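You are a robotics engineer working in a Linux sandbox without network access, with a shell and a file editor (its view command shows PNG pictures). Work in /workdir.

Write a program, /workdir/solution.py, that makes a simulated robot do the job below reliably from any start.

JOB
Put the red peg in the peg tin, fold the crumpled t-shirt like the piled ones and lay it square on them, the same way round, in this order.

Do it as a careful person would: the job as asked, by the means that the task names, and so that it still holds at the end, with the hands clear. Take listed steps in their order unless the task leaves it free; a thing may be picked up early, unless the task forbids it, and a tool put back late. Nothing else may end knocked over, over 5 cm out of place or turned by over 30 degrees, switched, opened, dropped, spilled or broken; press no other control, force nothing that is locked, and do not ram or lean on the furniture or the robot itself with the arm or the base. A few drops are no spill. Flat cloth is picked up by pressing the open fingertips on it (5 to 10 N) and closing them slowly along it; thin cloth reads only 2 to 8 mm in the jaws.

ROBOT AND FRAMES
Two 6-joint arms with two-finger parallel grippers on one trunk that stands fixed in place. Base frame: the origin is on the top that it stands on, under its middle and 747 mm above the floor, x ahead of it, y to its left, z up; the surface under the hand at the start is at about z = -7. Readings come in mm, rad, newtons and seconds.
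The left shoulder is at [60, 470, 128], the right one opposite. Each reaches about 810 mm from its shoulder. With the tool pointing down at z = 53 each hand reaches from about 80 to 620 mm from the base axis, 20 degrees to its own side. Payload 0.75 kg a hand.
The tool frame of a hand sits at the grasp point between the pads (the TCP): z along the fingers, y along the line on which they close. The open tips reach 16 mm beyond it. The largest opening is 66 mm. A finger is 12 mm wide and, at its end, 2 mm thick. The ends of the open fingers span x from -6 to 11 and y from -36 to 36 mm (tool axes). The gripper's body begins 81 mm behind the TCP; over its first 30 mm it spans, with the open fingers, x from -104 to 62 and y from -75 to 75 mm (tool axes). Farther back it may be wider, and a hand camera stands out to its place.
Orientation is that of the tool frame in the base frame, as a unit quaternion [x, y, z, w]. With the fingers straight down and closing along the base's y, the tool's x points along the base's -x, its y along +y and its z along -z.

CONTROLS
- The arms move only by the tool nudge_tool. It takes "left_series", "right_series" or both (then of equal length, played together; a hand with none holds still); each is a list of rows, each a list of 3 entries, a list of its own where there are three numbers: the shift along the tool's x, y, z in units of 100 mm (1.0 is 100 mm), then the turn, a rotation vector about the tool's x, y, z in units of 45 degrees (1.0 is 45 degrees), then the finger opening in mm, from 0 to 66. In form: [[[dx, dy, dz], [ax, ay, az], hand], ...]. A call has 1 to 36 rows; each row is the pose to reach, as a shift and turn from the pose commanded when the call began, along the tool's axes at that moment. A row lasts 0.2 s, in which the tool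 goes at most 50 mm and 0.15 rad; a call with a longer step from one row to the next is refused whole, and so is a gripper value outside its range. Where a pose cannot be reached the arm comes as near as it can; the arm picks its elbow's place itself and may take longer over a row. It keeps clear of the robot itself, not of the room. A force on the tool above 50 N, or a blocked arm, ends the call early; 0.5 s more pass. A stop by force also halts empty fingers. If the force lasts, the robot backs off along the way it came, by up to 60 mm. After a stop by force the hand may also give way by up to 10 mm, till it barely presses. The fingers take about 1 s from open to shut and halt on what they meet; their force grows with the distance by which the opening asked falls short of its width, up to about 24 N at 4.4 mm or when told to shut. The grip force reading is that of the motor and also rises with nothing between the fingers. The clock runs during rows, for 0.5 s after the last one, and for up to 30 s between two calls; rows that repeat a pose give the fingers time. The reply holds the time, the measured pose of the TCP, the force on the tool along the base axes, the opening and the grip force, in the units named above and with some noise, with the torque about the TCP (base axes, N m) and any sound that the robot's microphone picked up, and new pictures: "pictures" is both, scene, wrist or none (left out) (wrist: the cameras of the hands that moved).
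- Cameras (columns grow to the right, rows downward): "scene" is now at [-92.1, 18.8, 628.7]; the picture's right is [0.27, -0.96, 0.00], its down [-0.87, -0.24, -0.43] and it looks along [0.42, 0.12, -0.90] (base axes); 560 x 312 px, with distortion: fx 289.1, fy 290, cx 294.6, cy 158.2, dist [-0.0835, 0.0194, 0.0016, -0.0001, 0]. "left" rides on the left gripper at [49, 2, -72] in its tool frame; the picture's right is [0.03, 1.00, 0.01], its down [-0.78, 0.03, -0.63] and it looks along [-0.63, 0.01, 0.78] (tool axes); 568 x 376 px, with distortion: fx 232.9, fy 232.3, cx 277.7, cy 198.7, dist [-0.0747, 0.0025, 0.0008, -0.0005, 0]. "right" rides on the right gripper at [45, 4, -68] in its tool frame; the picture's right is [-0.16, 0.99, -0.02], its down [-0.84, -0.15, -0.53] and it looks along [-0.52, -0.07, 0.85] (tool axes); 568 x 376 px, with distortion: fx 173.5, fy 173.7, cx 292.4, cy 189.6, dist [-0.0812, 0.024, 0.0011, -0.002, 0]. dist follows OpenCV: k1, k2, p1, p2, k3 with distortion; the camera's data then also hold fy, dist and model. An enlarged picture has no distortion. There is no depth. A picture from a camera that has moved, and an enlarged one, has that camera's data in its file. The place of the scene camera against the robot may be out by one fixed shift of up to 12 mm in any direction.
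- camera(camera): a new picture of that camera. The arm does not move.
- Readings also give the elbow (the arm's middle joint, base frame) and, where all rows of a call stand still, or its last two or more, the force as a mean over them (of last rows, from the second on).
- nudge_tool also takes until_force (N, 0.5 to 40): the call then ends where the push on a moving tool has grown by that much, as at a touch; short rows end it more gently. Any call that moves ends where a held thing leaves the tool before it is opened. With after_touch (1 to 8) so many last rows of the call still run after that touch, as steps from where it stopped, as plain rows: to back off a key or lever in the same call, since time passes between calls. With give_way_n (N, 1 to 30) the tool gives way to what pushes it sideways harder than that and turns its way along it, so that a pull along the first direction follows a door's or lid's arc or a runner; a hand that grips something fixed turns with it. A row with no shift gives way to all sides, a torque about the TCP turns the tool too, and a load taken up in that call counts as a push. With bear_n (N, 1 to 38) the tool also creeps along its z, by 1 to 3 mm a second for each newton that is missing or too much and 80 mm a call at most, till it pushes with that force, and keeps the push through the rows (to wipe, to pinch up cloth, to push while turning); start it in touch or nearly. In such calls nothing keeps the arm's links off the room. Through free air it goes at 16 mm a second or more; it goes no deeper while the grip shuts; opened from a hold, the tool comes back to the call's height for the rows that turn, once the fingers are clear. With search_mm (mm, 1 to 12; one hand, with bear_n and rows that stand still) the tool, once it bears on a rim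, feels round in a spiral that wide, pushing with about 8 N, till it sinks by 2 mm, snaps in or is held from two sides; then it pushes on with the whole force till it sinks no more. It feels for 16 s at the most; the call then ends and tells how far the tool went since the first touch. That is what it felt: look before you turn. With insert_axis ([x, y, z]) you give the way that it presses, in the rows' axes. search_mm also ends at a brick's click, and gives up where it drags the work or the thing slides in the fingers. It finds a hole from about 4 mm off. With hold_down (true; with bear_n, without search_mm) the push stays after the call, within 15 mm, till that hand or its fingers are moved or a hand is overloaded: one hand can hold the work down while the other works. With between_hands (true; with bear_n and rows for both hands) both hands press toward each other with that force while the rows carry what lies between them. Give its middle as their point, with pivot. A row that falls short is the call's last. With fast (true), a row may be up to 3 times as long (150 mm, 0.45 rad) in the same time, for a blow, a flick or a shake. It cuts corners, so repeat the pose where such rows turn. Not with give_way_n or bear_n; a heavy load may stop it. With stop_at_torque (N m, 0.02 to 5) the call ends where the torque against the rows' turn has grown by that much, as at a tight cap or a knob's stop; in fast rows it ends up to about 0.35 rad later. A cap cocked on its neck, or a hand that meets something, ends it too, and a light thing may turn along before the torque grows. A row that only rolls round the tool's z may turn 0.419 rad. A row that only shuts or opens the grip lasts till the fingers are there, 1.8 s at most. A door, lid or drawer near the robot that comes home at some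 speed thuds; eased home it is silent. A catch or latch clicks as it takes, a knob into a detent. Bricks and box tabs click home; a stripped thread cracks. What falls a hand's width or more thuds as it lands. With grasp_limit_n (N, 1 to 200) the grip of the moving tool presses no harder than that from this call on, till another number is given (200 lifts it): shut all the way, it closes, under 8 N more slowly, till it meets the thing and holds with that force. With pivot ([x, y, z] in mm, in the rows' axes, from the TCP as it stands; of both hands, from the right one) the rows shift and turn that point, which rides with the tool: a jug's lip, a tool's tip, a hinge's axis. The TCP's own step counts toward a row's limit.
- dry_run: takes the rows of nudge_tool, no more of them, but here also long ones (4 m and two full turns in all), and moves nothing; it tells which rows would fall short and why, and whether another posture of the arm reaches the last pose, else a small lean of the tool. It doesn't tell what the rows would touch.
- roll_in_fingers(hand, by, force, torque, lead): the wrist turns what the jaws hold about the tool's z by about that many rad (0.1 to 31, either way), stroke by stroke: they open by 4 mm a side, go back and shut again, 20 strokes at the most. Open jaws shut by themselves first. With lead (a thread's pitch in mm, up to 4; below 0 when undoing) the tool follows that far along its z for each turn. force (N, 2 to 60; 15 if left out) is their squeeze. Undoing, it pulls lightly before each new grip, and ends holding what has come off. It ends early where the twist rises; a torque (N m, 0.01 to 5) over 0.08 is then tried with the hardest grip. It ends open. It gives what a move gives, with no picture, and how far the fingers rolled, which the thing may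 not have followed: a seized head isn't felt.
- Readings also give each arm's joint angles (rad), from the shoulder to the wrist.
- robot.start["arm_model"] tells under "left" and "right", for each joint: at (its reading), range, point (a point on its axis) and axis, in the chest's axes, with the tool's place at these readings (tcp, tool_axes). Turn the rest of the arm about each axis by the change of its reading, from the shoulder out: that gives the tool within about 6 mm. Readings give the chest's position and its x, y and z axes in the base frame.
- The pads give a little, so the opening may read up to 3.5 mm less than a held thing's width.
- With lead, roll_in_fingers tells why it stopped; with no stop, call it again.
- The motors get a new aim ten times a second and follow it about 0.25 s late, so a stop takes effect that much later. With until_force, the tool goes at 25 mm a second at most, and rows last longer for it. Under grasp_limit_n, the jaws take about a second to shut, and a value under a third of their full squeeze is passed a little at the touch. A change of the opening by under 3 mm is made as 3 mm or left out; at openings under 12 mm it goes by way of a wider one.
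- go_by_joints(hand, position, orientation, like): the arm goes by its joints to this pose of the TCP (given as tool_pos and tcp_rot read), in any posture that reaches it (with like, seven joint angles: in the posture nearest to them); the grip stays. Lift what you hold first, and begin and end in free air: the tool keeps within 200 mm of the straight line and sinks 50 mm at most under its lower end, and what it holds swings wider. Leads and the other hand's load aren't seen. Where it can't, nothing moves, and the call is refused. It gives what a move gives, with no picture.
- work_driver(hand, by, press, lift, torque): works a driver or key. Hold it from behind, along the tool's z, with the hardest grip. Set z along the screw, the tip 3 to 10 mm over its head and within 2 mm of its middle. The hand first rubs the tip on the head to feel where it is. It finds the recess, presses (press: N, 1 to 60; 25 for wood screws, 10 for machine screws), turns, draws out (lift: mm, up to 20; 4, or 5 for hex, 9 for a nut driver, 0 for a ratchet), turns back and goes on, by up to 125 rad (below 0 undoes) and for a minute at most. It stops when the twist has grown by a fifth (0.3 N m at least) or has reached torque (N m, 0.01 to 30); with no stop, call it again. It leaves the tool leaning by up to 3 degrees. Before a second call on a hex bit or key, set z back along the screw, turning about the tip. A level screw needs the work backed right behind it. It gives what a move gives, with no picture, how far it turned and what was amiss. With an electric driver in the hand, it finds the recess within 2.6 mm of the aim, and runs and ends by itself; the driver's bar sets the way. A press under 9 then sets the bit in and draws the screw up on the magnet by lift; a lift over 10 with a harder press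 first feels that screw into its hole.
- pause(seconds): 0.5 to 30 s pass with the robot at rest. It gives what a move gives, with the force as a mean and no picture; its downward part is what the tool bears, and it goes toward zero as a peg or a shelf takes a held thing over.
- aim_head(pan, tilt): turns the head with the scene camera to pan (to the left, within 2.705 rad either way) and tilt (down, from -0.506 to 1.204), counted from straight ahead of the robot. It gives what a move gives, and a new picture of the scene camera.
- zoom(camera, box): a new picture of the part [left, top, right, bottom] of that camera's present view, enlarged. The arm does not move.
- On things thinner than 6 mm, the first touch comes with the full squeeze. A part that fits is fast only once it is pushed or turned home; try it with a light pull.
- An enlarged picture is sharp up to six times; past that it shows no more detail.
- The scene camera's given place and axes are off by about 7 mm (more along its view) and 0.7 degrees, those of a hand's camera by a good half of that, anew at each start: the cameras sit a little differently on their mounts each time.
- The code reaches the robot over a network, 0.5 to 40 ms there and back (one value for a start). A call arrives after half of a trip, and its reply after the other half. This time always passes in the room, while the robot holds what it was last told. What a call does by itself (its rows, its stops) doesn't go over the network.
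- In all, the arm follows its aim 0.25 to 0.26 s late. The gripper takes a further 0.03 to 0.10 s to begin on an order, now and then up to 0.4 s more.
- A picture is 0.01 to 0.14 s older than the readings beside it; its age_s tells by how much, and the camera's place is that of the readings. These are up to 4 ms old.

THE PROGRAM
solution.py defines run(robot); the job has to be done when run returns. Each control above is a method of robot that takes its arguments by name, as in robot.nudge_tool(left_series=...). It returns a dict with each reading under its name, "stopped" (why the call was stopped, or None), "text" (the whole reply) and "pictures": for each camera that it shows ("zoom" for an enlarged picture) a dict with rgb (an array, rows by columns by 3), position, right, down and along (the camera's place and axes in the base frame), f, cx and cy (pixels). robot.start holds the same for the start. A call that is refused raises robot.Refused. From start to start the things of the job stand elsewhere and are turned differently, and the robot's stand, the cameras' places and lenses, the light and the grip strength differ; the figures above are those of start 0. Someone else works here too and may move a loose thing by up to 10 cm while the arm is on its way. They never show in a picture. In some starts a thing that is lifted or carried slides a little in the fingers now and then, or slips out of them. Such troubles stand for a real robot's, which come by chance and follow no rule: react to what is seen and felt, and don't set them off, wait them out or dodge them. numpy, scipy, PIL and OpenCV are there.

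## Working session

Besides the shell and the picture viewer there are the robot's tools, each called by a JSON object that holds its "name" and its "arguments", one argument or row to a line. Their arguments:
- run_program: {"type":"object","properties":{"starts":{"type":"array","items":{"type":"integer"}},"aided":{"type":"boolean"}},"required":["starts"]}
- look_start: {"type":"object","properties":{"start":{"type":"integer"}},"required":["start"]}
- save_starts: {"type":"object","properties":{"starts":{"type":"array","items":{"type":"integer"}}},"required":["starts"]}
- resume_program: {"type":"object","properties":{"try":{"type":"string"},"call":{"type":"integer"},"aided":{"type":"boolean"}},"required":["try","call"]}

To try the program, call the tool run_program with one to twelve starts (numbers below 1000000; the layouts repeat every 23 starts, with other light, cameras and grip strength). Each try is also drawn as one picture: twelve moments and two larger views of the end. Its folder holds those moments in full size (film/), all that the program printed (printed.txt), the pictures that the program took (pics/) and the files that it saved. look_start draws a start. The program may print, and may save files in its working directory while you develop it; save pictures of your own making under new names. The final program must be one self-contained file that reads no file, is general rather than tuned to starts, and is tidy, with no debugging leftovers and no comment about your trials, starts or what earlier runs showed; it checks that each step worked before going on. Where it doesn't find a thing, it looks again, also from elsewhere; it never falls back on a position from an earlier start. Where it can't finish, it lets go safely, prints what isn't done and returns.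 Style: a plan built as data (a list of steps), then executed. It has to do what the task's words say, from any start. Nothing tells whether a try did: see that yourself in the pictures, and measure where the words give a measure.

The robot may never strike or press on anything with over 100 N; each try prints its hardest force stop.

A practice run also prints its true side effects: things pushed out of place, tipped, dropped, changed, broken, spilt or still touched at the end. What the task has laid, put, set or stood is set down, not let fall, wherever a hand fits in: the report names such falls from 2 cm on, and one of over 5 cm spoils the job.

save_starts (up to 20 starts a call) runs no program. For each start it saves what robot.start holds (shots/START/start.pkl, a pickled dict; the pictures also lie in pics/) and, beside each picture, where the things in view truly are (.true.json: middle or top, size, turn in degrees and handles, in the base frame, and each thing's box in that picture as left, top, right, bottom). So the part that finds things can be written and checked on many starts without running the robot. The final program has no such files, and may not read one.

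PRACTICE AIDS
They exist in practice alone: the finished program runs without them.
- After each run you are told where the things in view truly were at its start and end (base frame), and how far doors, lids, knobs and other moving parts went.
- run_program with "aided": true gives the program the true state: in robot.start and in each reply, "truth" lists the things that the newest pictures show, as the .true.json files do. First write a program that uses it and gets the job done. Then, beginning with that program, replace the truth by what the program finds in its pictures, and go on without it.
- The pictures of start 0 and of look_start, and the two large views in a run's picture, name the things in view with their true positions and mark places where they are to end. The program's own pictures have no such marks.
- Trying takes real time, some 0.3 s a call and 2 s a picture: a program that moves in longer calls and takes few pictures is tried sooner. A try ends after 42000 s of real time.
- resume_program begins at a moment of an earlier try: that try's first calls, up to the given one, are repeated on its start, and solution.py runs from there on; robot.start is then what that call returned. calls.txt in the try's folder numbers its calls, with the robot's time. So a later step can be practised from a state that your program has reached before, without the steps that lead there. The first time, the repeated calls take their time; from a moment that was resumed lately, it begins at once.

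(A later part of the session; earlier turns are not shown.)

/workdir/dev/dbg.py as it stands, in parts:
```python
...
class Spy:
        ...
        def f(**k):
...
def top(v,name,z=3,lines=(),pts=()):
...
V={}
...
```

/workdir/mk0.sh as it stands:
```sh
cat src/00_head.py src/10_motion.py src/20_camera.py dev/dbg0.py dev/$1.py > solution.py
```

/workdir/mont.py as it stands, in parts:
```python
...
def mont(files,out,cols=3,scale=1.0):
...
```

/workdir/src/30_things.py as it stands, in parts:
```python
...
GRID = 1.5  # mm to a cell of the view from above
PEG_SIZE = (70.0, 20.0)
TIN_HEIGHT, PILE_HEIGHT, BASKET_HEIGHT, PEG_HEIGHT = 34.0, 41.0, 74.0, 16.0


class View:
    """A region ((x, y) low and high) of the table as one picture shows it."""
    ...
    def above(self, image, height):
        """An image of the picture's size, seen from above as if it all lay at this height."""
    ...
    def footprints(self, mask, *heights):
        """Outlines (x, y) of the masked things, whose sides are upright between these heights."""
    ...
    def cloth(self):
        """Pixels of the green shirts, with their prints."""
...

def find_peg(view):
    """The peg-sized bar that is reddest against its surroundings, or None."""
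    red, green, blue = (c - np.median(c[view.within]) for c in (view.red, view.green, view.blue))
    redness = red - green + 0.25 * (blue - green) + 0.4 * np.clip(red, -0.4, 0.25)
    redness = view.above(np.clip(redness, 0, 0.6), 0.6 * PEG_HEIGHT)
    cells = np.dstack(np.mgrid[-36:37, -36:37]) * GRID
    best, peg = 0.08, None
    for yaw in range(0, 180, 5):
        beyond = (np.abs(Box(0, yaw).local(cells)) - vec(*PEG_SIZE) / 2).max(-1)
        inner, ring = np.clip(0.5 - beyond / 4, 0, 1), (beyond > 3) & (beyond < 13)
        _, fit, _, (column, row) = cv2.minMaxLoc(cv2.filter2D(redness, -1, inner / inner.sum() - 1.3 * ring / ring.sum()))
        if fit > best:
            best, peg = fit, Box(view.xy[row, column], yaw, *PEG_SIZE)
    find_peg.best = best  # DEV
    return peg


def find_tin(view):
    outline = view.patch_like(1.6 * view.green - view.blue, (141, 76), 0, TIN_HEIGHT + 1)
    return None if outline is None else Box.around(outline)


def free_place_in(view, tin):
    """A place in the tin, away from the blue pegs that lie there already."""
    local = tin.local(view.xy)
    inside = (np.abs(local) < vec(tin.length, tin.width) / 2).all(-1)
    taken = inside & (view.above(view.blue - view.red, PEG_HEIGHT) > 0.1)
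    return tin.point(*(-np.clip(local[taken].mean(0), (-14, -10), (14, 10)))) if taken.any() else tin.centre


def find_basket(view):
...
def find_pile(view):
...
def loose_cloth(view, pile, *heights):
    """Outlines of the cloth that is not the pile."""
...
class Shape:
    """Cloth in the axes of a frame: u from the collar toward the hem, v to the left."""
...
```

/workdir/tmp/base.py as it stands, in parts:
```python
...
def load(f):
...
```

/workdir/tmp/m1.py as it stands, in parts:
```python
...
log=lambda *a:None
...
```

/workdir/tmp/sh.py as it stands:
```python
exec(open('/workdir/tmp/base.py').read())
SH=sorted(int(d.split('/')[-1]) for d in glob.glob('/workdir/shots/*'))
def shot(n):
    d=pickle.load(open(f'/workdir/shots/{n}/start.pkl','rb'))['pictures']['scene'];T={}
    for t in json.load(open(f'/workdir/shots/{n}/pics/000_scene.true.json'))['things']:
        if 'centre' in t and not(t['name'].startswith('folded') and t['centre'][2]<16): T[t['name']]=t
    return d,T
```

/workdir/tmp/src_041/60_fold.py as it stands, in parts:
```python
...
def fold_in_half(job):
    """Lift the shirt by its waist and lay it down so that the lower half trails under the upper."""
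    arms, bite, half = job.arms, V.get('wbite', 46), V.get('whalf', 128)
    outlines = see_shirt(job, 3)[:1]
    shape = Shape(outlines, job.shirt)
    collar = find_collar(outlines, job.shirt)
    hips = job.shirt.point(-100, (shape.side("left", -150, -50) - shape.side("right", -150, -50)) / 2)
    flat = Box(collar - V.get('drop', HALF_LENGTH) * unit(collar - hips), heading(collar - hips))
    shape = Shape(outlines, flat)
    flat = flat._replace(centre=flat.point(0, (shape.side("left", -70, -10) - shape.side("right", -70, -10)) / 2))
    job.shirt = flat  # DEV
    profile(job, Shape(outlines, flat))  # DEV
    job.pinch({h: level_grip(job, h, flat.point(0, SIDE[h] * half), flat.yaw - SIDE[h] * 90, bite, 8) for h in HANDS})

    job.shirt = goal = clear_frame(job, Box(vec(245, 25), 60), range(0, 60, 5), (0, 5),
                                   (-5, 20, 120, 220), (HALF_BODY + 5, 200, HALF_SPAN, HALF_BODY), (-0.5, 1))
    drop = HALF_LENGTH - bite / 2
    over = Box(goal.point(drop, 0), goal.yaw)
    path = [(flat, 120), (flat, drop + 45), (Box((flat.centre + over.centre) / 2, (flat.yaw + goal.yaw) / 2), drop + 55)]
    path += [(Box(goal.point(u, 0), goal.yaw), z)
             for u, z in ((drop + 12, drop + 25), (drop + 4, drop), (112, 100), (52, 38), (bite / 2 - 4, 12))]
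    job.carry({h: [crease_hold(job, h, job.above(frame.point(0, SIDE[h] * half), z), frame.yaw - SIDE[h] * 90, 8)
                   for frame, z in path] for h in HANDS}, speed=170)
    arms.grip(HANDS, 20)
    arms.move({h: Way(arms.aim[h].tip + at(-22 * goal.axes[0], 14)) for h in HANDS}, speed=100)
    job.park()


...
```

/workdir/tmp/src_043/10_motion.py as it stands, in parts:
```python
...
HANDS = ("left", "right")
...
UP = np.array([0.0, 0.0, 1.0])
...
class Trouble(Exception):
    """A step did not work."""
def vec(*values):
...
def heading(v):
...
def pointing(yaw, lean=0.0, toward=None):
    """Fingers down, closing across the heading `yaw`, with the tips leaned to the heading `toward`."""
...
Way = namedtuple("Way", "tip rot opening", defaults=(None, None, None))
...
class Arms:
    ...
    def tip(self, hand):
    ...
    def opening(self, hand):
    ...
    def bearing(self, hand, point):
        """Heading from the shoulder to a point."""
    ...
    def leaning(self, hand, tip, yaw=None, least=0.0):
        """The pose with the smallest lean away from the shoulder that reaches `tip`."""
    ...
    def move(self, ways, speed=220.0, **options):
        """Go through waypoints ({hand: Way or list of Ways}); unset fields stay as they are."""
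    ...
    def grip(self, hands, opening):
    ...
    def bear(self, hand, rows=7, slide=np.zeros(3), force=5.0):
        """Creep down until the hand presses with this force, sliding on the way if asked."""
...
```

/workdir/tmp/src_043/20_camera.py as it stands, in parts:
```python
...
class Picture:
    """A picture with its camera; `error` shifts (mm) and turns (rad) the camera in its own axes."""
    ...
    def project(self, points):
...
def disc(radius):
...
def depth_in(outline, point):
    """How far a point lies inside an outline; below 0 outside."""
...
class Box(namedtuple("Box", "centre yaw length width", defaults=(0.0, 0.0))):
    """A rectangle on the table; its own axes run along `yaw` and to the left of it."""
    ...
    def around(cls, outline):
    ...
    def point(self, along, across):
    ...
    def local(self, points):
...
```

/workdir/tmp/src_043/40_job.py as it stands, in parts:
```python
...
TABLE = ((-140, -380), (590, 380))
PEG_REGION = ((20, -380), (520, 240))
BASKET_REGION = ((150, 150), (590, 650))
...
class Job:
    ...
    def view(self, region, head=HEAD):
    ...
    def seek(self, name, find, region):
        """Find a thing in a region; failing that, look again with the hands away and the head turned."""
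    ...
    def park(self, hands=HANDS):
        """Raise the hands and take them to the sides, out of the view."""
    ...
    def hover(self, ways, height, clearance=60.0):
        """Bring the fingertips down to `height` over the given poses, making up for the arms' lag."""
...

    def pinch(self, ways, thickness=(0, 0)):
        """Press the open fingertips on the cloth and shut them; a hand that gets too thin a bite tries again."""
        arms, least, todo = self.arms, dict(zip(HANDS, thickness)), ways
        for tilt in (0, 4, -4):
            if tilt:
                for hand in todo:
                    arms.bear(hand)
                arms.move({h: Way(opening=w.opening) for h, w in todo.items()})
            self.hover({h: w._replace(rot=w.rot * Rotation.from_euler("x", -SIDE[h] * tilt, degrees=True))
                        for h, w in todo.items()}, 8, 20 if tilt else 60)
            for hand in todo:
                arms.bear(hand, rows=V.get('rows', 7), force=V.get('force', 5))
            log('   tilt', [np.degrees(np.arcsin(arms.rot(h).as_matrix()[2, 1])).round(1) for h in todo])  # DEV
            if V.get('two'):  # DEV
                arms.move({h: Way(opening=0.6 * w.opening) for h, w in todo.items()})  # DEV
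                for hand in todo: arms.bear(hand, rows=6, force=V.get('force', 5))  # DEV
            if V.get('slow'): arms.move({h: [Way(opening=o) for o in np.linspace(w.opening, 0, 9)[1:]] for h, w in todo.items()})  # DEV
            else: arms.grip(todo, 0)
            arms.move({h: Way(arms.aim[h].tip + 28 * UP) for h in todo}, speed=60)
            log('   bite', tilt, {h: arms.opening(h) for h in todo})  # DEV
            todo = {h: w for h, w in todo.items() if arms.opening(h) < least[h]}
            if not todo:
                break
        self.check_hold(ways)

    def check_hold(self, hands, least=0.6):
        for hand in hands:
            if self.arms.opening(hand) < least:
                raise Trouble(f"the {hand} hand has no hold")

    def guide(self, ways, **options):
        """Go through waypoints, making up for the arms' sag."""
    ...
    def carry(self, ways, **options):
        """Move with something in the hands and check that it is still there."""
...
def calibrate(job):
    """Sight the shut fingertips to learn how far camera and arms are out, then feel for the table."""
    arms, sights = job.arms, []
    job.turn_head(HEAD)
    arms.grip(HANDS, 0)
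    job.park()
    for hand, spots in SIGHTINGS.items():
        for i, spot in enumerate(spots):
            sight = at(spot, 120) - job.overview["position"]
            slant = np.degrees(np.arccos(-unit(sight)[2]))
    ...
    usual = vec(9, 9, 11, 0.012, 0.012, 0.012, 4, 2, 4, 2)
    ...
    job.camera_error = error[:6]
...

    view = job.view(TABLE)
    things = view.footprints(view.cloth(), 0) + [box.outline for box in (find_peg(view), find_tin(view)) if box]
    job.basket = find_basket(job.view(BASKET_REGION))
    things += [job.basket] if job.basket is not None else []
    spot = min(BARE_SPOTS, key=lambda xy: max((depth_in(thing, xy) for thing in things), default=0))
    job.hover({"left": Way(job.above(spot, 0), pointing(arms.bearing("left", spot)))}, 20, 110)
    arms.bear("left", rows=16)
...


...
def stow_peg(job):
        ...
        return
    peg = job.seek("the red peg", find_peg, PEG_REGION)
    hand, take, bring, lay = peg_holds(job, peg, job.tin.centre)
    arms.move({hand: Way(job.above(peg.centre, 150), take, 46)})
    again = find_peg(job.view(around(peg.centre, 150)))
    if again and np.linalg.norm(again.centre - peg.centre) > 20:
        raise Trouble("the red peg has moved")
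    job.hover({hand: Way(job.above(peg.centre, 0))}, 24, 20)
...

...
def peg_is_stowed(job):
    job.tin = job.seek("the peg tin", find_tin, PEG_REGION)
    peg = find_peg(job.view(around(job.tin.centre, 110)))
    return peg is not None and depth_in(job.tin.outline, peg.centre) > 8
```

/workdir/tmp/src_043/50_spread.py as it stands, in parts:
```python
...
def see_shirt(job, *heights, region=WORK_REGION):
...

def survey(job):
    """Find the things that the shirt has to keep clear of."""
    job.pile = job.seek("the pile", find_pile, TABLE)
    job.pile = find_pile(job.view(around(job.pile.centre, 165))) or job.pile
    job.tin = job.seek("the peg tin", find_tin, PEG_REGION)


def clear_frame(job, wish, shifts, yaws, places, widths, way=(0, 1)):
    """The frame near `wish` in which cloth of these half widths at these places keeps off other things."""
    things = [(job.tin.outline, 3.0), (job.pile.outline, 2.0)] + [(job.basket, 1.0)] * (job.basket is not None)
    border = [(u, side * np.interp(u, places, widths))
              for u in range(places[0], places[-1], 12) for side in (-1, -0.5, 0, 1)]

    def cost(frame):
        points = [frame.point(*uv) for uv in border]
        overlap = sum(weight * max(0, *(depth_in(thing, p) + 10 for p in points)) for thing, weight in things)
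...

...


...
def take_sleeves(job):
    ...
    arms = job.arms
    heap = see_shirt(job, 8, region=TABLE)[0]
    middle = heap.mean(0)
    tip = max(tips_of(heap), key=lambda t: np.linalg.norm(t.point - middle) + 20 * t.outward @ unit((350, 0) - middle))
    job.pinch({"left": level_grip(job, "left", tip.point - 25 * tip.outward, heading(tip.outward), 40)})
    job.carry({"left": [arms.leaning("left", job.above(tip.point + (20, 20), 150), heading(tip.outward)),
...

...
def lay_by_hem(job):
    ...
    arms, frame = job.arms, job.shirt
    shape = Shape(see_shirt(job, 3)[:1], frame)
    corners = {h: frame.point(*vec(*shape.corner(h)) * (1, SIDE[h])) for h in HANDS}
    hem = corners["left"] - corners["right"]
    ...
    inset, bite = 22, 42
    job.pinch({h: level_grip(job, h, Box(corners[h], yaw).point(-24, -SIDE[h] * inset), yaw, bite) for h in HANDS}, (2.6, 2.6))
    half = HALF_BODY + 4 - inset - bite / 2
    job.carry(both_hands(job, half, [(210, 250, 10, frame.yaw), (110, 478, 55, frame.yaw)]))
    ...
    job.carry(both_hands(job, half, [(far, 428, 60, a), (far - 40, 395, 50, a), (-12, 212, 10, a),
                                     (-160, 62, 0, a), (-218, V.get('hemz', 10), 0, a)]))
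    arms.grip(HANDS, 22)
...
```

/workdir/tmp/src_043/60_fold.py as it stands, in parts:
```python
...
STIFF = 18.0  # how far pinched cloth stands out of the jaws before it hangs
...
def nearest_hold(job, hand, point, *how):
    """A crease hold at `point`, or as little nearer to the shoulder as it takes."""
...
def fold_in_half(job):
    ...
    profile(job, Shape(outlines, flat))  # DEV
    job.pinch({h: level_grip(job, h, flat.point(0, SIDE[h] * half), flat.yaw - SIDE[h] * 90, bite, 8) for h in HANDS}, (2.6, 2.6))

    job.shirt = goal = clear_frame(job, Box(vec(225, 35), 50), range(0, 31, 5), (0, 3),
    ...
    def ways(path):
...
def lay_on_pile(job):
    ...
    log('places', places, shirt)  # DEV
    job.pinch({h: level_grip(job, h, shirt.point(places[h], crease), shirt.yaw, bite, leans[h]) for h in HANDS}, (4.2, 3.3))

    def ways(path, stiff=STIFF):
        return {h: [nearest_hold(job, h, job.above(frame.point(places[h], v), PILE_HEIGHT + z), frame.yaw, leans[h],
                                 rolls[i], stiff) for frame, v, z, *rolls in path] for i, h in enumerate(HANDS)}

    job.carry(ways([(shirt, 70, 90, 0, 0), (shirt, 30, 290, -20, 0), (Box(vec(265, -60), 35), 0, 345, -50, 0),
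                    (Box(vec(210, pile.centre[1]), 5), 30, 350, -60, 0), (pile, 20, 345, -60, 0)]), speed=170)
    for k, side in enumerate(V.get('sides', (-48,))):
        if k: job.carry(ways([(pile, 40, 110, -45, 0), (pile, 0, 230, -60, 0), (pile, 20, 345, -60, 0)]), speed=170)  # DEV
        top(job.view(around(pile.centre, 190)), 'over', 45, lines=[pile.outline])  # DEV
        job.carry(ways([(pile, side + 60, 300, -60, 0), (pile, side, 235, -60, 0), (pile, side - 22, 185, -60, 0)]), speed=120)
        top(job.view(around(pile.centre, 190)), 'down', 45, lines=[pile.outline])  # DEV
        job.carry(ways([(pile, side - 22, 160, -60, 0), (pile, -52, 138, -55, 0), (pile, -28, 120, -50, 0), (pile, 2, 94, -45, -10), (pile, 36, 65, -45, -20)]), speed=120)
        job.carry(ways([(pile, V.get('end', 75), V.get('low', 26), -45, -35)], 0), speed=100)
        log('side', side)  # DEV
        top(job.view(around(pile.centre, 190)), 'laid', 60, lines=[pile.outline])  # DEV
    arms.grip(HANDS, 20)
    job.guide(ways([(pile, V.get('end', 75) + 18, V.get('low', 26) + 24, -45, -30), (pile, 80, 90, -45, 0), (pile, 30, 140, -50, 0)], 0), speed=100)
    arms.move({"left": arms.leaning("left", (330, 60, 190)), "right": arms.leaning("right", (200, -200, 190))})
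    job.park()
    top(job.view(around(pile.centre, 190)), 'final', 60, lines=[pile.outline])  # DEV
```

View /workdir/tmp/v.png

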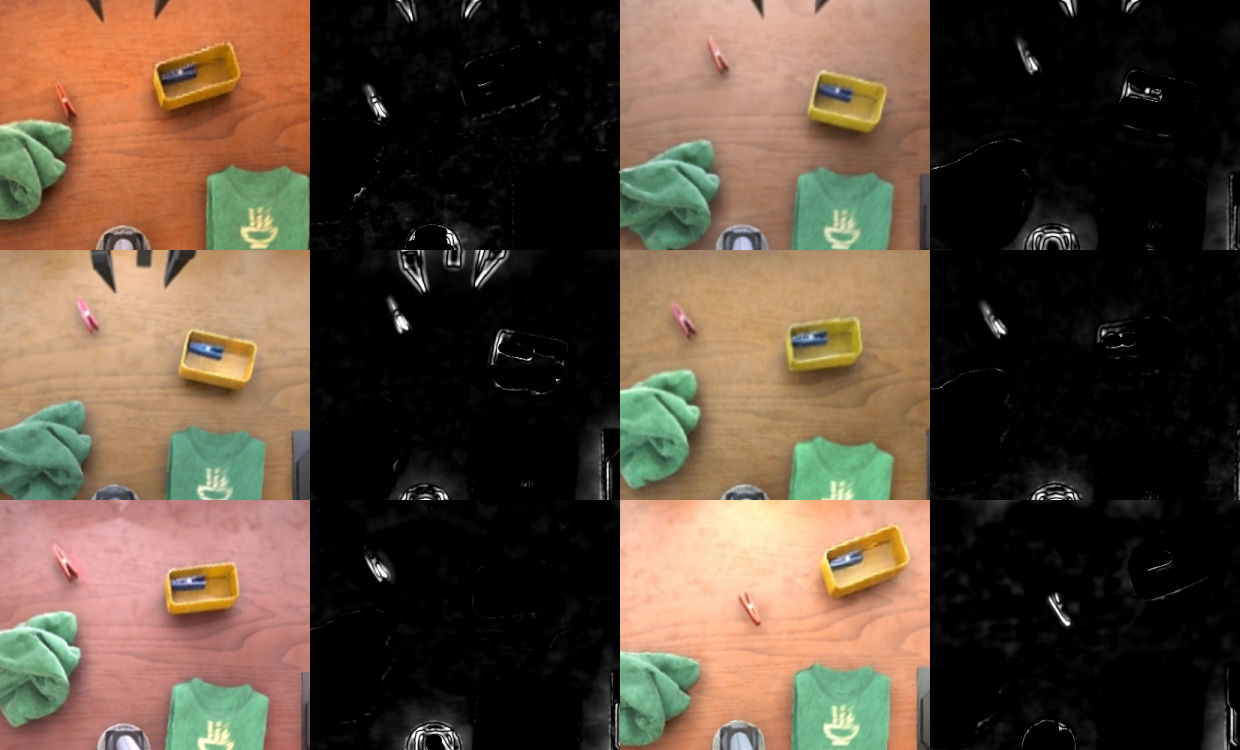

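```bash
cd /workdir; python3 - <<'E'
import re
s=open('src/30_things.py').read()
a=s.index('def find_peg(view):');b=s.index('def find_tin(view):')
s=s[:a]+'''def find_peg(view, tin):
    """The peg-sized bar outside the tin that is redder and more sharply drawn than the table, or None."""
    red, green, blue = (view.above(c - np.median(c[view.within]), 0.6 * PEG_HEIGHT)
                        for c in (view.red, view.green, view.blue))
    warm = (red - green > -0.25) & (2 * green - red - blue < 0.25) & (red > -1.2)
    warm = cv2.erode(cv2.morphologyEx(warm.astype(np.float32), cv2.MORPH_CLOSE, disc(4)), disc(3))
    warm *= (np.linalg.norm(view.xy, axis=-1) > TRUNK_FOOT) & (tin.beyond(view.xy) > 3)

    def relief(image, cells):
        return image - cv2.GaussianBlur(image * warm, (0, 0), cells) / (cv2.GaussianBlur(warm, (0, 0), cells) + 1e-3)

    redness = np.maximum(relief(red - green, 20) + 0.3 * np.minimum(relief(red, 20), 0), 0)
    marks = warm * np.minimum(redness + 1.6 * np.maximum(np.abs(relief(green, 3)) - 0.03, 0), 0.4)
    cells = np.dstack(np.mgrid[-36:37, -36:37]) * GRID
    best, peg = 0.1, None
    for yaw in range(0, 180, 5):
        beyond = Box(0, yaw, *PEG_SIZE).beyond(cells)
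        inner, ring = np.clip(0.5 - beyond / 4, 0, 1), (beyond > 3) & (beyond < 13)
        fits = cv2.filter2D(marks, -1, inner / inner.sum() - 1.3 * ring / ring.sum(), borderType=cv2.BORDER_CONSTANT)
        _, fit, _, (column, row) = cv2.minMaxLoc(fits)
        if fit > best:
            best, peg = fit, Box(view.xy[row, column], yaw, *PEG_SIZE)
    find_peg.best = best  # DEV
    return peg


'''+s[b:]
s=s.replace('''def free_place_in(view, tin):''','''def red_area_in(view, tin):
    """How much red (square mm) shows in the mouth of the tin."""
    red = (view.red - view.green > 0.25) & (view.red + 0.5 * view.blue - 1.5 * view.green > 0.15)
    return ((view.above(red, TIN_HEIGHT) > 0.5) & (tin.beyond(view.xy) < -8)).sum() * GRID**2


def free_place_in(view, tin):''')
s=s.replace('''    local = tin.local(view.xy)
    inside = (np.abs(local) < vec(tin.length, tin.width) / 2).all(-1)
    taken = inside & (view.above(view.blue - view.red, PEG_HEIGHT) > 0.1)
    return tin.point(*(-np.clip(local[taken].mean(0), (-14, -10), (14, 10)))) if taken.any() else tin.centre
''','''    taken = tin.local(view.xy[(tin.beyond(view.xy) < 0) & (view.above(view.blue - view.red, PEG_HEIGHT) > 0.1)])
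    return tin.point(*(-np.clip(taken.mean(0), (-14, -10), (14, 10)))) if len(taken) else tin.centre
''')
s=s.replace("PEG_SIZE = (70.0, 20.0)\n","PEG_SIZE = (70.0, 20.0)\nTRUNK_FOOT = 62.0  # radius\n")
open('src/30_things.py','w').write(s)
s=open('src/20_camera.py').read()
s+='''
    def beyond(self, points):
        """How far points lie outside the rectangle's sides; below 0 inside."""
        return (np.abs(self.local(points)) - (self.length / 2, self.width / 2)).max(-1)
'''
open('src/20_camera.py','w').write(s)
E
cat runs/043_start246/pics/034_zoom.json; sed -n 30,60p runs/043_start230/calls.txt | cut -c1-150
cat > tmp/t12.py <<'E'
exec(open('/workdir/tmp/sh.py').read())
def pic(f):
    d=json.load(open(f[:-3]+'json'));d={k:(np.array(v) if isinstance(v,list) else v) for k,v in d.items()};d['rgb']=cv2.imread(f)[:,:,::-1];return d
E
```

```text
{"position": [-95.9, 0.0, 624.0], "right": [0.0012, -1.0, 0.0], "down": [-0.9286, -0.0011, -0.3711], "along": [0.3711, 0.0004, -0.9286], "f": 498.4, "cx": 216.3, "cy": 215.0, "age_s": 0.029}30 40.5 s zoom
31 40.6 s zoom
32 43.5 s nudge_tool
33 43.5 s zoom
34 44.9 s nudge_tool
35 45.6 s nudge_tool
36 47.1 s nudge_tool
37 48.3 s nudge_tool
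38 51.4 s nudge_tool
39 51.4 s zoom
40 52.7 s nudge_tool
41 53.5 s nudge_tool
42 55.9 s nudge_tool
43 56.6 s nudge_tool
44 57.6 s nudge_tool
45 58.5 s nudge_tool
46 61.0 s nudge_tool
47 61.0 s zoom
48 61.3 s zoom
49 62.4 s pause
50 65.1 s nudge_tool
51 66.5 s nudge_tool
52 67.2 s nudge_tool
53 70.5 s nudge_tool
54 71.4 s nudge_tool
55 72.2 s nudge_tool
56 75.5 s nudge_tool
57 76.4 s nudge_tool
58 77.2 s nudge_tool
59 80.5 s nudge_tool
60 81.4 s nudge_tool
```

```bash
cd /workdir; cat >> tmp/t12.py <<'E'
ims=[];ims2=[]
for d in sorted(glob.glob('runs/04[13]_start*')):
    fs=sorted(glob.glob(d+'/pics/*_zoom.png'))[10:16]
    v=View(Picture(pic(fs[0])),PEG_REGION,-5);tin=find_tin(v);peg=find_peg(v,tin);b0=find_peg.best
    v=View(Picture(pic(fs[1])),around(tin.centre,110),-5);r0=red_area_in(v,tin)
    if '246' in d: print(246,b0,r0,peg);continue
    v=View(Picture(pic(fs[3])),around(peg.centre,150),-5);p2=find_peg(v,tin);b1=find_peg.best
    im=v.picture.rgb[:,:,::-1].copy()
    if p2: cv2.polylines(im,[v.picture.project(np.c_[p2.outline,[5]*4]).astype('int32')],True,(255,255,0))
    ims.append(im[:,100:460])
    fs=sorted(glob.glob(d+'/pics/*_zoom.png'))[15:17]
    v=View(Picture(pic(fs[0])),PEG_REGION,-5);tin=find_tin(v);p3=find_peg(v,tin);b2=find_peg.best
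    v=View(Picture(pic(fs[1])),around(tin.centre,110),-5);r1=red_area_in(v,tin)
    print(d[5:],'%.2f %.2f %.2f'%(b0,b1,b2),r0,r1,p2 and (p2.centre-peg.centre,p2.yaw-peg.yaw))
mont.mont(ims,'tmp/v.png',6,0.6)
E
python3 tmp/t12.py
```

```text
041_start0 0.33 0.32 0.17 0.0 1604.25 (array([0., 0.]), 0)
041_start1 0.30 0.31 0.14 0.0 1300.5 (array([1.5, 0. ]), 0)
041_start12 0.35 0.30 0.10 4.5 1435.5 (array([-1.5, -1.5]), 0)
041_start13 0.33 0.33 0.12 2.25 1471.5 (array([0., 0.]), 0)
041_start16 0.32 0.32 0.10 2.25 1642.5 (array([-1.5, -1.5]), 0)
041_start17 0.32 0.30 0.10 2.25 909.0 (array([-1.5,  0. ]), 5)
041_start18 0.34 0.32 0.18 2.25 1440.0 (array([0., 0.]), 0)
041_start2 0.29 0.31 0.10 0.0 1435.5 (array([3., 0.]), 0)
041_start4 0.30 0.31 0.17 0.0 470.25 (array([0., 0.]), 0)
041_start5 0.31 0.31 0.10 0.0 1602.0 (array([0., 0.]), 0)
041_start6 0.30 0.28 0.11 0.0 794.25 (array([-1.5, -1.5]), -5)
041_start9 0.27 0.29 0.10 0.0 1347.75 (array([0., 0.]), 0)
043_start230 0.28 0.27 0.18 0.0 1048.5 (array([-1.5,  0. ]), 0)
043_start231 0.34 0.33 0.15 0.0 1514.25 (array([-1.5,  0. ]), 0)
043_start233 0.30 0.30 0.12 4.5 1494.0 (array([-1.5, -3. ]), -5)
043_start236 0.31 0.28 0.12 0.0 810.0 (array([-1.5,  0. ]), 5)
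043_start237 0.34 0.34 0.11 0.0 825.75 (array([0., 0.]), 0)
043_start238 0.34 0.34 0.17 0.0 1419.75 (array([0., 0.]), 0)
043_start240 0.32 0.33 0.10 0.0 1381.5 (array([-1.5, -1.5]), 0)
043_start241 0.32 0.32 0.10 15.75 1602.0 (array([0., 0.]), 0)
043_start244 0.30 0.29 0.11 0.0 1183.5 (array([0., 0.]), 0)
043_start245 0.31 0.30 0.16 2.25 2202.75 (array([0., 0.]), 0)
246 0.27183085680007935 4.5 Box(centre=array([386., 103.]), yaw=35, length=70.0, width=20.0)
043_start247 0.28 0.27 0.10 0.0 1608.75 (array([-3.,  0.]), 5)
```

View /workdir/tmp/v.png

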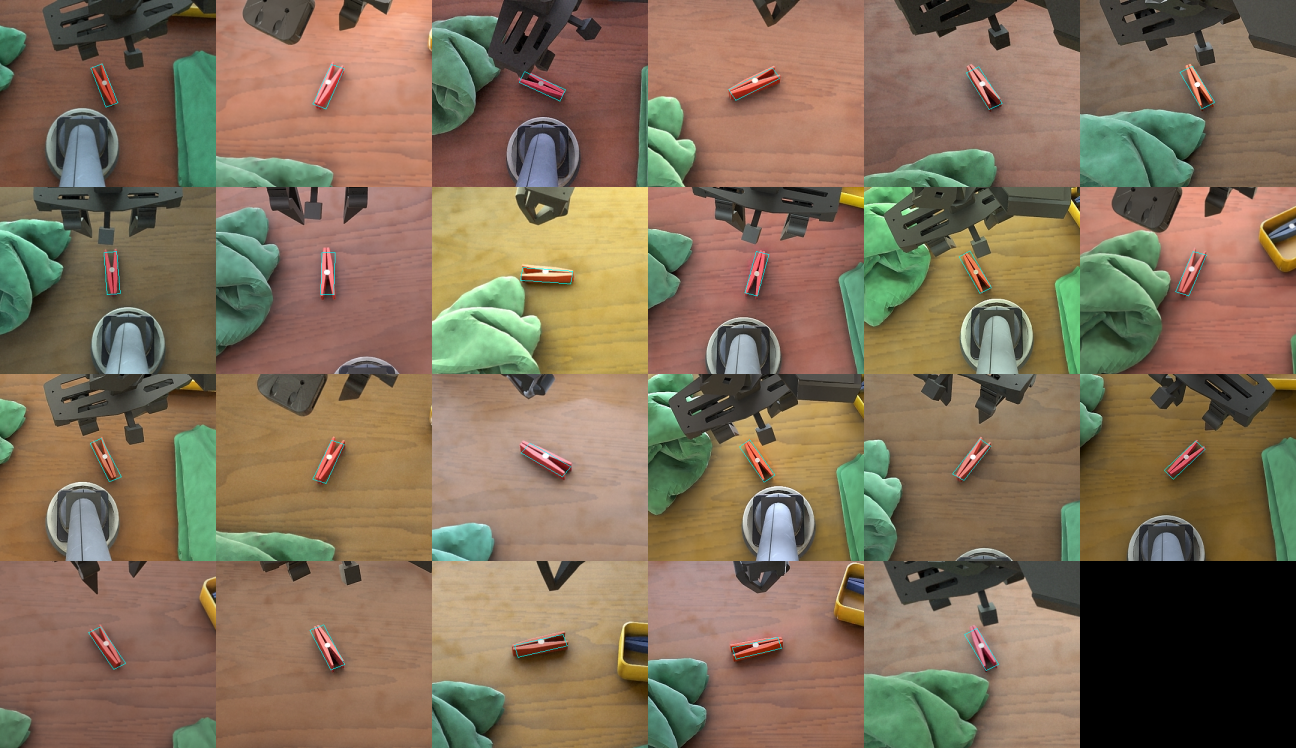

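```bash
cd /workdir; sed -i 's/    warm \*= (np.linalg.norm(view.xy, axis=-1) > TRUNK_FOOT) & (tin.beyond(view.xy) > 3)/    warm *= (np.linalg.norm(view.xy, axis=-1) > TRUNK_FOOT) \& (tin.beyond(view.xy) > 3) \& (view.above(view.cloth(), 8) < 0.5)/' src/30_things.py; sed -i 's/p2 and (p2.centre-peg.centre,p2.yaw-peg.yaw))/p3 and p3.centre)/' tmp/t12.py; python3 tmp/t12.py | grep -v None; python3 ev.py 043 | cut -c1-210; python3 st.py 043 5 1 final
```

```text
041_start0 0.33 0.32 0.17 0.0 1604.25 [  53. -362.]
041_start1 0.30 0.31 0.14 0.0 1300.5 [  53. -353.]
041_start13 0.33 0.33 0.12 2.25 1471.5 [  54.5 -339.5]
041_start17 0.32 0.30 0.10 2.25 909.0 [  60.5 -371. ]
041_start18 0.34 0.32 0.18 2.25 1440.0 [ 132.5 -369.5]
041_start2 0.29 0.31 0.10 0.0 1435.5 [ 57.5 -29. ]
041_start4 0.30 0.31 0.17 0.0 470.25 [  56. -368.]
041_start6 0.30 0.28 0.11 0.0 794.25 [  54.5 -369.5]
043_start230 0.28 0.27 0.18 0.0 1048.5 [ 131. -368.]
043_start231 0.34 0.33 0.15 0.0 1514.25 [71.   2.5]
043_start233 0.30 0.30 0.12 4.5 1494.0 [ 131.  -354.5]
043_start236 0.31 0.28 0.12 0.0 810.0 [  57.5 -366.5]
043_start237 0.34 0.34 0.11 0.0 825.75 [63.5  1. ]
043_start238 0.34 0.34 0.17 0.0 1419.75 [ 134. -371.]
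043_start244 0.30 0.29 0.11 0.0 1183.5 [  54.5 -347. ]
043_start245 0.31 0.30 0.16 2.25 2202.75 [ 65.  -15.5]
246 0.27183085680007935 4.5 Box(centre=array([386., 103.]), yaw=35, length=70.0, width=20.0)
043_start230 FL FR RR RL [[91, 92], [110, -80], [-83, -64], [-101, 93]] top 50 neck [99, 14] hem [[89, 23], [99, -13]] pile moved [0, 0] 0.0 seen [2, 3] 0 {'force': 7, 'rows': 9, 'slow': 1, 'sides': (-40,), 'he
043_start231 FL FR RR RL [[97, 101], [84, -112], [-79, -89], [-106, 91]] top 53 neck [110, 8] hem [[66, 14], [80, -46]] pile moved [0, 0] 0.0 seen [3, 3] 0 {'force': 7, 'rows': 9, 'two': 1, 'sides': (-56,), 'he
043_start236 FL FR RR RL [[102, 99], [116, -73], [-97, -72], [-107, 86]] top 40 neck [111, 10] hem [[84, 30], [77, 2]] pile moved [0, 0] 0.0 seen [3, 1] 0 {'sides': (-40,), 'hemz': 10}
043_start237 FL FR RR RL [[80, 112], [109, -75], [-111, -45], [-108, 87]] top 41 neck [109, 10] hem [[83, 33], [85, -7]] pile moved [0, 0] 0.0 seen [3, 12] -1 {'force': 9, 'rows': 11, 'sides': (-56,), 'hemz': 1
043_start238 FL FR RR RL [[95, 88], [101, -89], [-110, -71], [-112, 77]] top 44 neck [104, 1] hem [[76, 16], [81, -2]] pile moved [0, 0] 0.0 seen [1, -1] -1 {'force': 7, 'rows': 9, 'two': 1, 'sides': (-40,), 'h
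043_start240 FL FR RR RL [[102, 95], [101, -83], [-66, -86], [-108, 85]] top 43 neck [105, 7] hem [[93, 30], [97, -17]] pile moved [0, 0] 0.0 seen [2, 3] 0 {'force': 7, 'rows': 9, 'slow': 1, 'sides': (-48,), 'h
043_start241 FL FR RR RL [[91, 97], [92, -105], [-86, -88], [-106, 97]] top 51 neck [102, 2] hem [[49, 33], [68, -18]] pile moved [0, 0] 0.0 seen [0, -1] 0 {'sides': (-56,), 'hemz': 10}
043_start244 FL FR RR RL [[93, 94], [110, -95], [-74, -74], [-111, 85]] top 49 neck [115, 6] hem [[80, 32], [73, 6]] pile moved [0, 0] 0.0 seen [2, 1] 0 {'force': 9, 'rows': 11, 'sides': (-40,), 'hemz': 10}
043_start245 FL FR RR RL [[90, 99], [111, -71], [-108, -58], [-95, 96]] top 42 neck [102, 14] hem [[91, 92], [72, 20]] pile moved [0, 0] 0.0 seen [5, 1] -1 {'force': 7, 'rows': 9, 'two': 1, 'sides': (-48,), 'he
043_start247 FL FR RR RL [[92, 91], [104, -109], [-87, -106], [-116, 76]] top 51 neck [94, 19] hem [[89, 79], [49, -7]] pile moved [0, 0] 0.0 seen [2, -1] 0 {'force': 7, 'rows': 9, 'slow': 1, 'sides': (-56,), '
```

View /workdir/tmp/v.png

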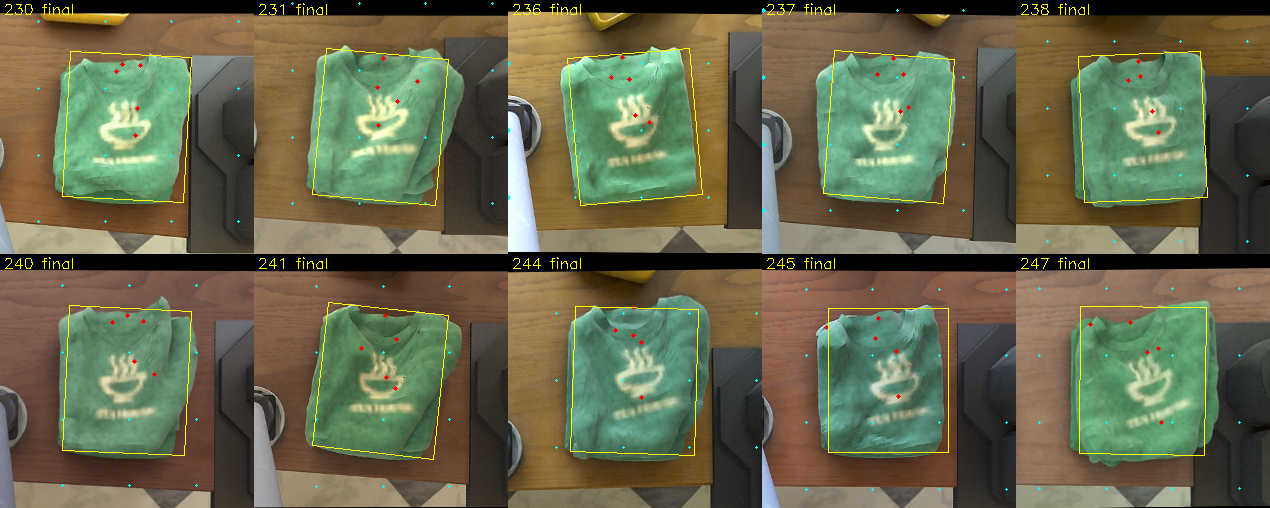

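```bash
cd /workdir; ls runs/043_start238/film; python3 - <<'E'
import cv2,mont,glob
print(cv2.imread('runs/043_start238/film.png').shape)
for f in sorted(glob.glob('runs/043_start238/film/*'))[-3:]: print(f,cv2.imread(f).shape)
E
```

```text
00_0s.png
01_13s.png
02_43s.png
03_59s.png
04_83s.png
05_103s.png
06_131s.png
07_156s.png
08_199s.png
09_234s.png
10_296s.png
11_331s.png
(1000, 1280, 3)
runs/043_start238/film/09_234s.png (400, 640, 3)
runs/043_start238/film/10_296s.png (400, 640, 3)
runs/043_start238/film/11_331s.png (400, 640, 3)
```

View /workdir/runs/043_start238/film.png

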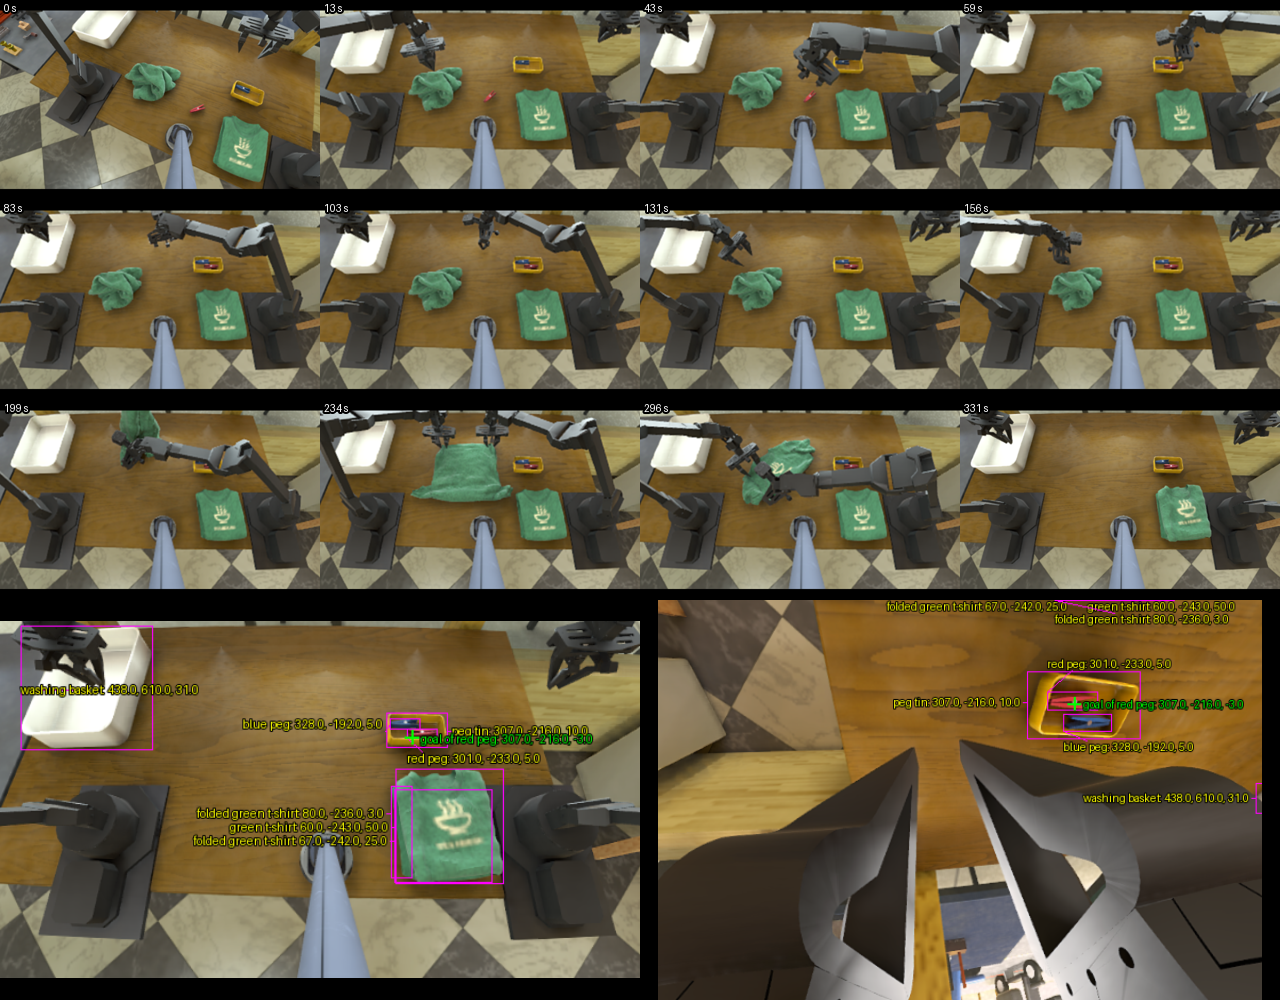

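```bash
cd /workdir; cp -r src tmp/src_043b; python3 - <<'E'
import re
def sub(f,a,b):
    s=open(f).read();assert s.count(a)==1,(f,a,s.count(a));open(f,'w').write(s.replace(a,b))
def between(f,a,b,new):
    s=open(f).read();i=s.index(a);j=s.index(b,i) if b else len(s);open(f,'w').write(s[:i]+new+s[j:])
f='src/30_things.py'
sub(f,"    warm *= (np.linalg.norm(view.xy, axis=-1) > TRUNK_FOOT) & (tin.beyond(view.xy) > 3) & (view.above(view.cloth(), 8) < 0.5)\n",
"    warm *= (np.linalg.norm(view.xy, axis=-1) > TRUNK_FOOT) & (np.abs(view.xy[..., 1]) < ARM_FEET)\n    warm *= (tin.beyond(view.xy) > 3) & (view.above(view.cloth(), 8) < 0.5)\n")
sub(f,"TRUNK_FOOT = 62.0  # radius\n","TRUNK_FOOT, ARM_FEET = 66.0, 325.0  # the robot's own feet end and begin this far from its middle\n")
sub(f,"best, peg = 0.1, None","best, peg = 0.15, None")
f='src/40_job.py'
between(f,"    def pinch(self","    def check_hold",'''    def pinch(self, ways, thickness=(0, 0), outlines=None):
        """Press the open fingertips on the cloth and shut them slowly; a hand with too thin a bite tries again."""
        arms, least, todo = self.arms, dict(zip(HANDS, thickness)), ways
        self.hover(ways, 8)
        if outlines:
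            self.check_unmoved(outlines)
        for tries_left in (2, 1, 0):
            for hand in todo:
                arms.bear(hand, rows=9, force=7)
            arms.move({h: [Way(opening=w.opening * part / 8) for part in range(7, -1, -1)] for h, w in todo.items()})
            arms.move({h: Way(arms.aim[h].tip + 28 * UP) for h in todo}, speed=60)
            log('   bite', tries_left, {h: arms.opening(h) for h in todo})  # DEV
            todo = {h: w for h, w in todo.items() if arms.opening(h) < least[h]}
            if not todo or not tries_left:
                break
            for hand in todo:
                arms.bear(hand)
            arms.move({h: Way(opening=w.opening) for h, w in todo.items()})
            self.hover(todo, 8, 20)
        self.check_hold(ways)

    def check_unmoved(self, outlines):
        """Check that the shirt shows nowhere but within the outlines that it had."""
        for outline in loose_cloth(self.view(around(outlines[0].mean(0), 330)), self.pile, 6)[:1]:
            if np.percentile([max(depth_in(old, point) for old in outlines) for point in outline[::8]], 12) < -14:
                raise Trouble("the shirt has moved")

''')
between(f,"    view = job.view(TABLE)\n    things","    spot = min(BARE",'''
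def survey(job):
    """Find the things that stand on the table."""
    job.tin = job.seek("the peg tin", find_tin, PEG_REGION)
    job.pile = job.seek("the pile", find_pile, TABLE)
    job.pile = find_pile(job.view(around(job.pile.centre, 165))) or job.pile
    job.basket = find_basket(job.view(BASKET_REGION))


def feel_table(job):
    """Touch the table on a bare spot to learn its height."""
    arms, view = job.arms, job.view(TABLE)
    things = view.footprints(view.cloth(), 0) + [box.outline for box in (job.tin, find_peg(view, job.tin)) if box]
    things += [job.basket] if job.basket is not None else []
''')
sub(f,'pointing(arms.bearing("left", spot)))}, 20, 110)','pointing(arms.bearing("left", spot)), 0)}, 20, 110)')
sub(f,", then feel for the table.\"\"\"",".\"\"\"")
sub(f,'peg = job.seek("the red peg", find_peg, PEG_REGION)','peg = job.seek("the red peg", lambda view: find_peg(view, job.tin), PEG_REGION)\n    log("peg", peg, find_peg.best)  # DEV')
sub(f,'''    again = find_peg(job.view(around(peg.centre, 150)))
    if again and np.linalg.norm(again.centre - peg.centre) > 20:
''','''    again = find_peg(job.view(around(peg.centre, 150)), job.tin)
    log("peg", again, find_peg.best)  # DEV
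    if again and np.linalg.norm(again.centre - peg.centre) > 20:
''')
sub(f,'''    peg = find_peg(job.view(around(job.tin.centre, 110)))
    return peg is not None and depth_in(job.tin.outline, peg.centre) > 8
''','''    return red_area_in(job.view(around(job.tin.centre, 110)), job.tin) > 130
''')
f='src/50_spread.py'
between(f,"def survey(job):","def clear_frame","")
sub(f,'''    heap = see_shirt(job, 8, region=TABLE)[0]
    middle = heap.mean(0)
''','''    outlines = see_shirt(job, 8, region=TABLE)
    heap, middle = outlines[0], outlines[0].mean(0)
''')
sub(f,'heading(tip.outward), 40)})','heading(tip.outward), 40)}, outlines=outlines)')
sub(f,'''    shape = Shape(see_shirt(job, 3)[:1], frame)
''','''    outlines = see_shirt(job, 3)
    shape = Shape(outlines[:1], frame)
''')
sub(f,"for h in HANDS}, (2.6, 2.6))","for h in HANDS},\n              (2.6, 2.6), outlines)")
sub(f,"V.get('hemz', 10)","20")
f='src/60_fold.py'
sub(f,"bite, 8) for h in HANDS}, (2.6, 2.6))","bite, 8) for h in HANDS},\n              (2.6, 2.6), outlines)")
sub(f,"for h in HANDS}, (4.2, 3.3))","for h in HANDS},\n              (4.2, 3.3), outlines)")
between(f,"    def ways(path, stiff=STIFF):",None,'''    def ways(path, stiff=STIFF):
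        return {h: [nearest_hold(job, h, job.above(frame.point(places[h], v), PILE_HEIGHT + z), frame.yaw, leans[h],
                                 rolls[i], stiff) for frame, v, z, *rolls in path] for i, h in enumerate(HANDS)}

    job.carry(ways([(shirt, 70, 90, 0, 0), (shirt, 30, 290, -20, 0), (Box(vec(265, -60), 35), 0, 345, -50, 0),
                    (Box(vec(210, pile.centre[1]), 5), 30, 350, -60, 0), (pile, 20, 345, -60, 0)]), speed=170)
    side, skew, behind = V.get('side', -40), V.get('skew', 10), V.get('behind', 12)

    def askew(part):
        return Box(pile.point(-behind * part, 0), pile.yaw + skew * part)

    top(job.view(around(pile.centre, 190)), 'over', 45, lines=[pile.outline])  # DEV
    job.carry(ways([(askew(0.5), side + 60, 300, -60, 0), (askew(1), side, 235, -60, 0), (askew(1), side - 22, 185, -60, 0)]), speed=120)
    top(job.view(around(pile.centre, 190)), 'down', 45, lines=[pile.outline])  # DEV
    job.carry(ways([(askew(1), side - 22, 160, -60, 0), (askew(0.8), -48, 138, -55, 0), (askew(0.6), -26, 120, -50, 0),
                    (askew(0.4), 2, 94, -45, -10), (askew(0.2), 36, 65, -45, -20)]), speed=120)
    job.carry(ways([(pile, V.get('end', 75), V.get('low', 26), -45, -35)], 0), speed=100)
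    top(job.view(around(pile.centre, 190)), 'laid', 60, lines=[pile.outline])  # DEV
    arms.grip(HANDS, 20)
    job.guide(ways([(pile, V.get('end', 75) + 18, V.get('low', 26) + 24, -45, -30), (pile, 80, 90, -45, 0), (pile, 30, 140, -50, 0)], 0), speed=100)
    arms.move({"left": arms.leaning("left", (330, 60, 190)), "right": arms.leaning("right", (200, -200, 190))})
    job.park()
    top(job.view(around(pile.centre, 190)), 'final', 60, lines=[pile.outline])  # DEV
''')
open('src/70_plan.py','w').write('''

# ---------------------------------------------------------------- the plan

Step = namedtuple("Step", "do part again_from")
PEG, SHIRT = "putting the red peg in the tin", "folding the t-shirt onto the pile"
PLAN = [
    Step(calibrate, PEG, calibrate),
    Step(survey, PEG, survey),
    Step(feel_table, PEG, survey),
    Step(stow_peg, PEG, stow_peg),
    Step(survey, SHIRT, survey),
    Step(take_sleeves, SHIRT, take_sleeves),
    Step(lay_by_sleeves, SHIRT, take_sleeves),
    Step(lay_by_hem, SHIRT, take_sleeves),
    Step(fold_in_half, SHIRT, take_sleeves),
    Step(lay_on_pile, SHIRT, take_sleeves),
]
''')
E
cat tmp/m1.py
```

```text
exec(open('/workdir/tmp/mock.py').read())
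import time
log=lambda *a:None
V['all']=len(sys.argv)==2
for n in map(int,sys.argv[1:]):
    t=time.time();print('#####',n,layout(n)[0][:2]);mock(n,[(lay_by_sleeves,SLV),(lay_by_hem,SLV),(fold_in_half,FLAT),(lay_on_pile,HALF)]);print(round(time.time()-t,1))
```

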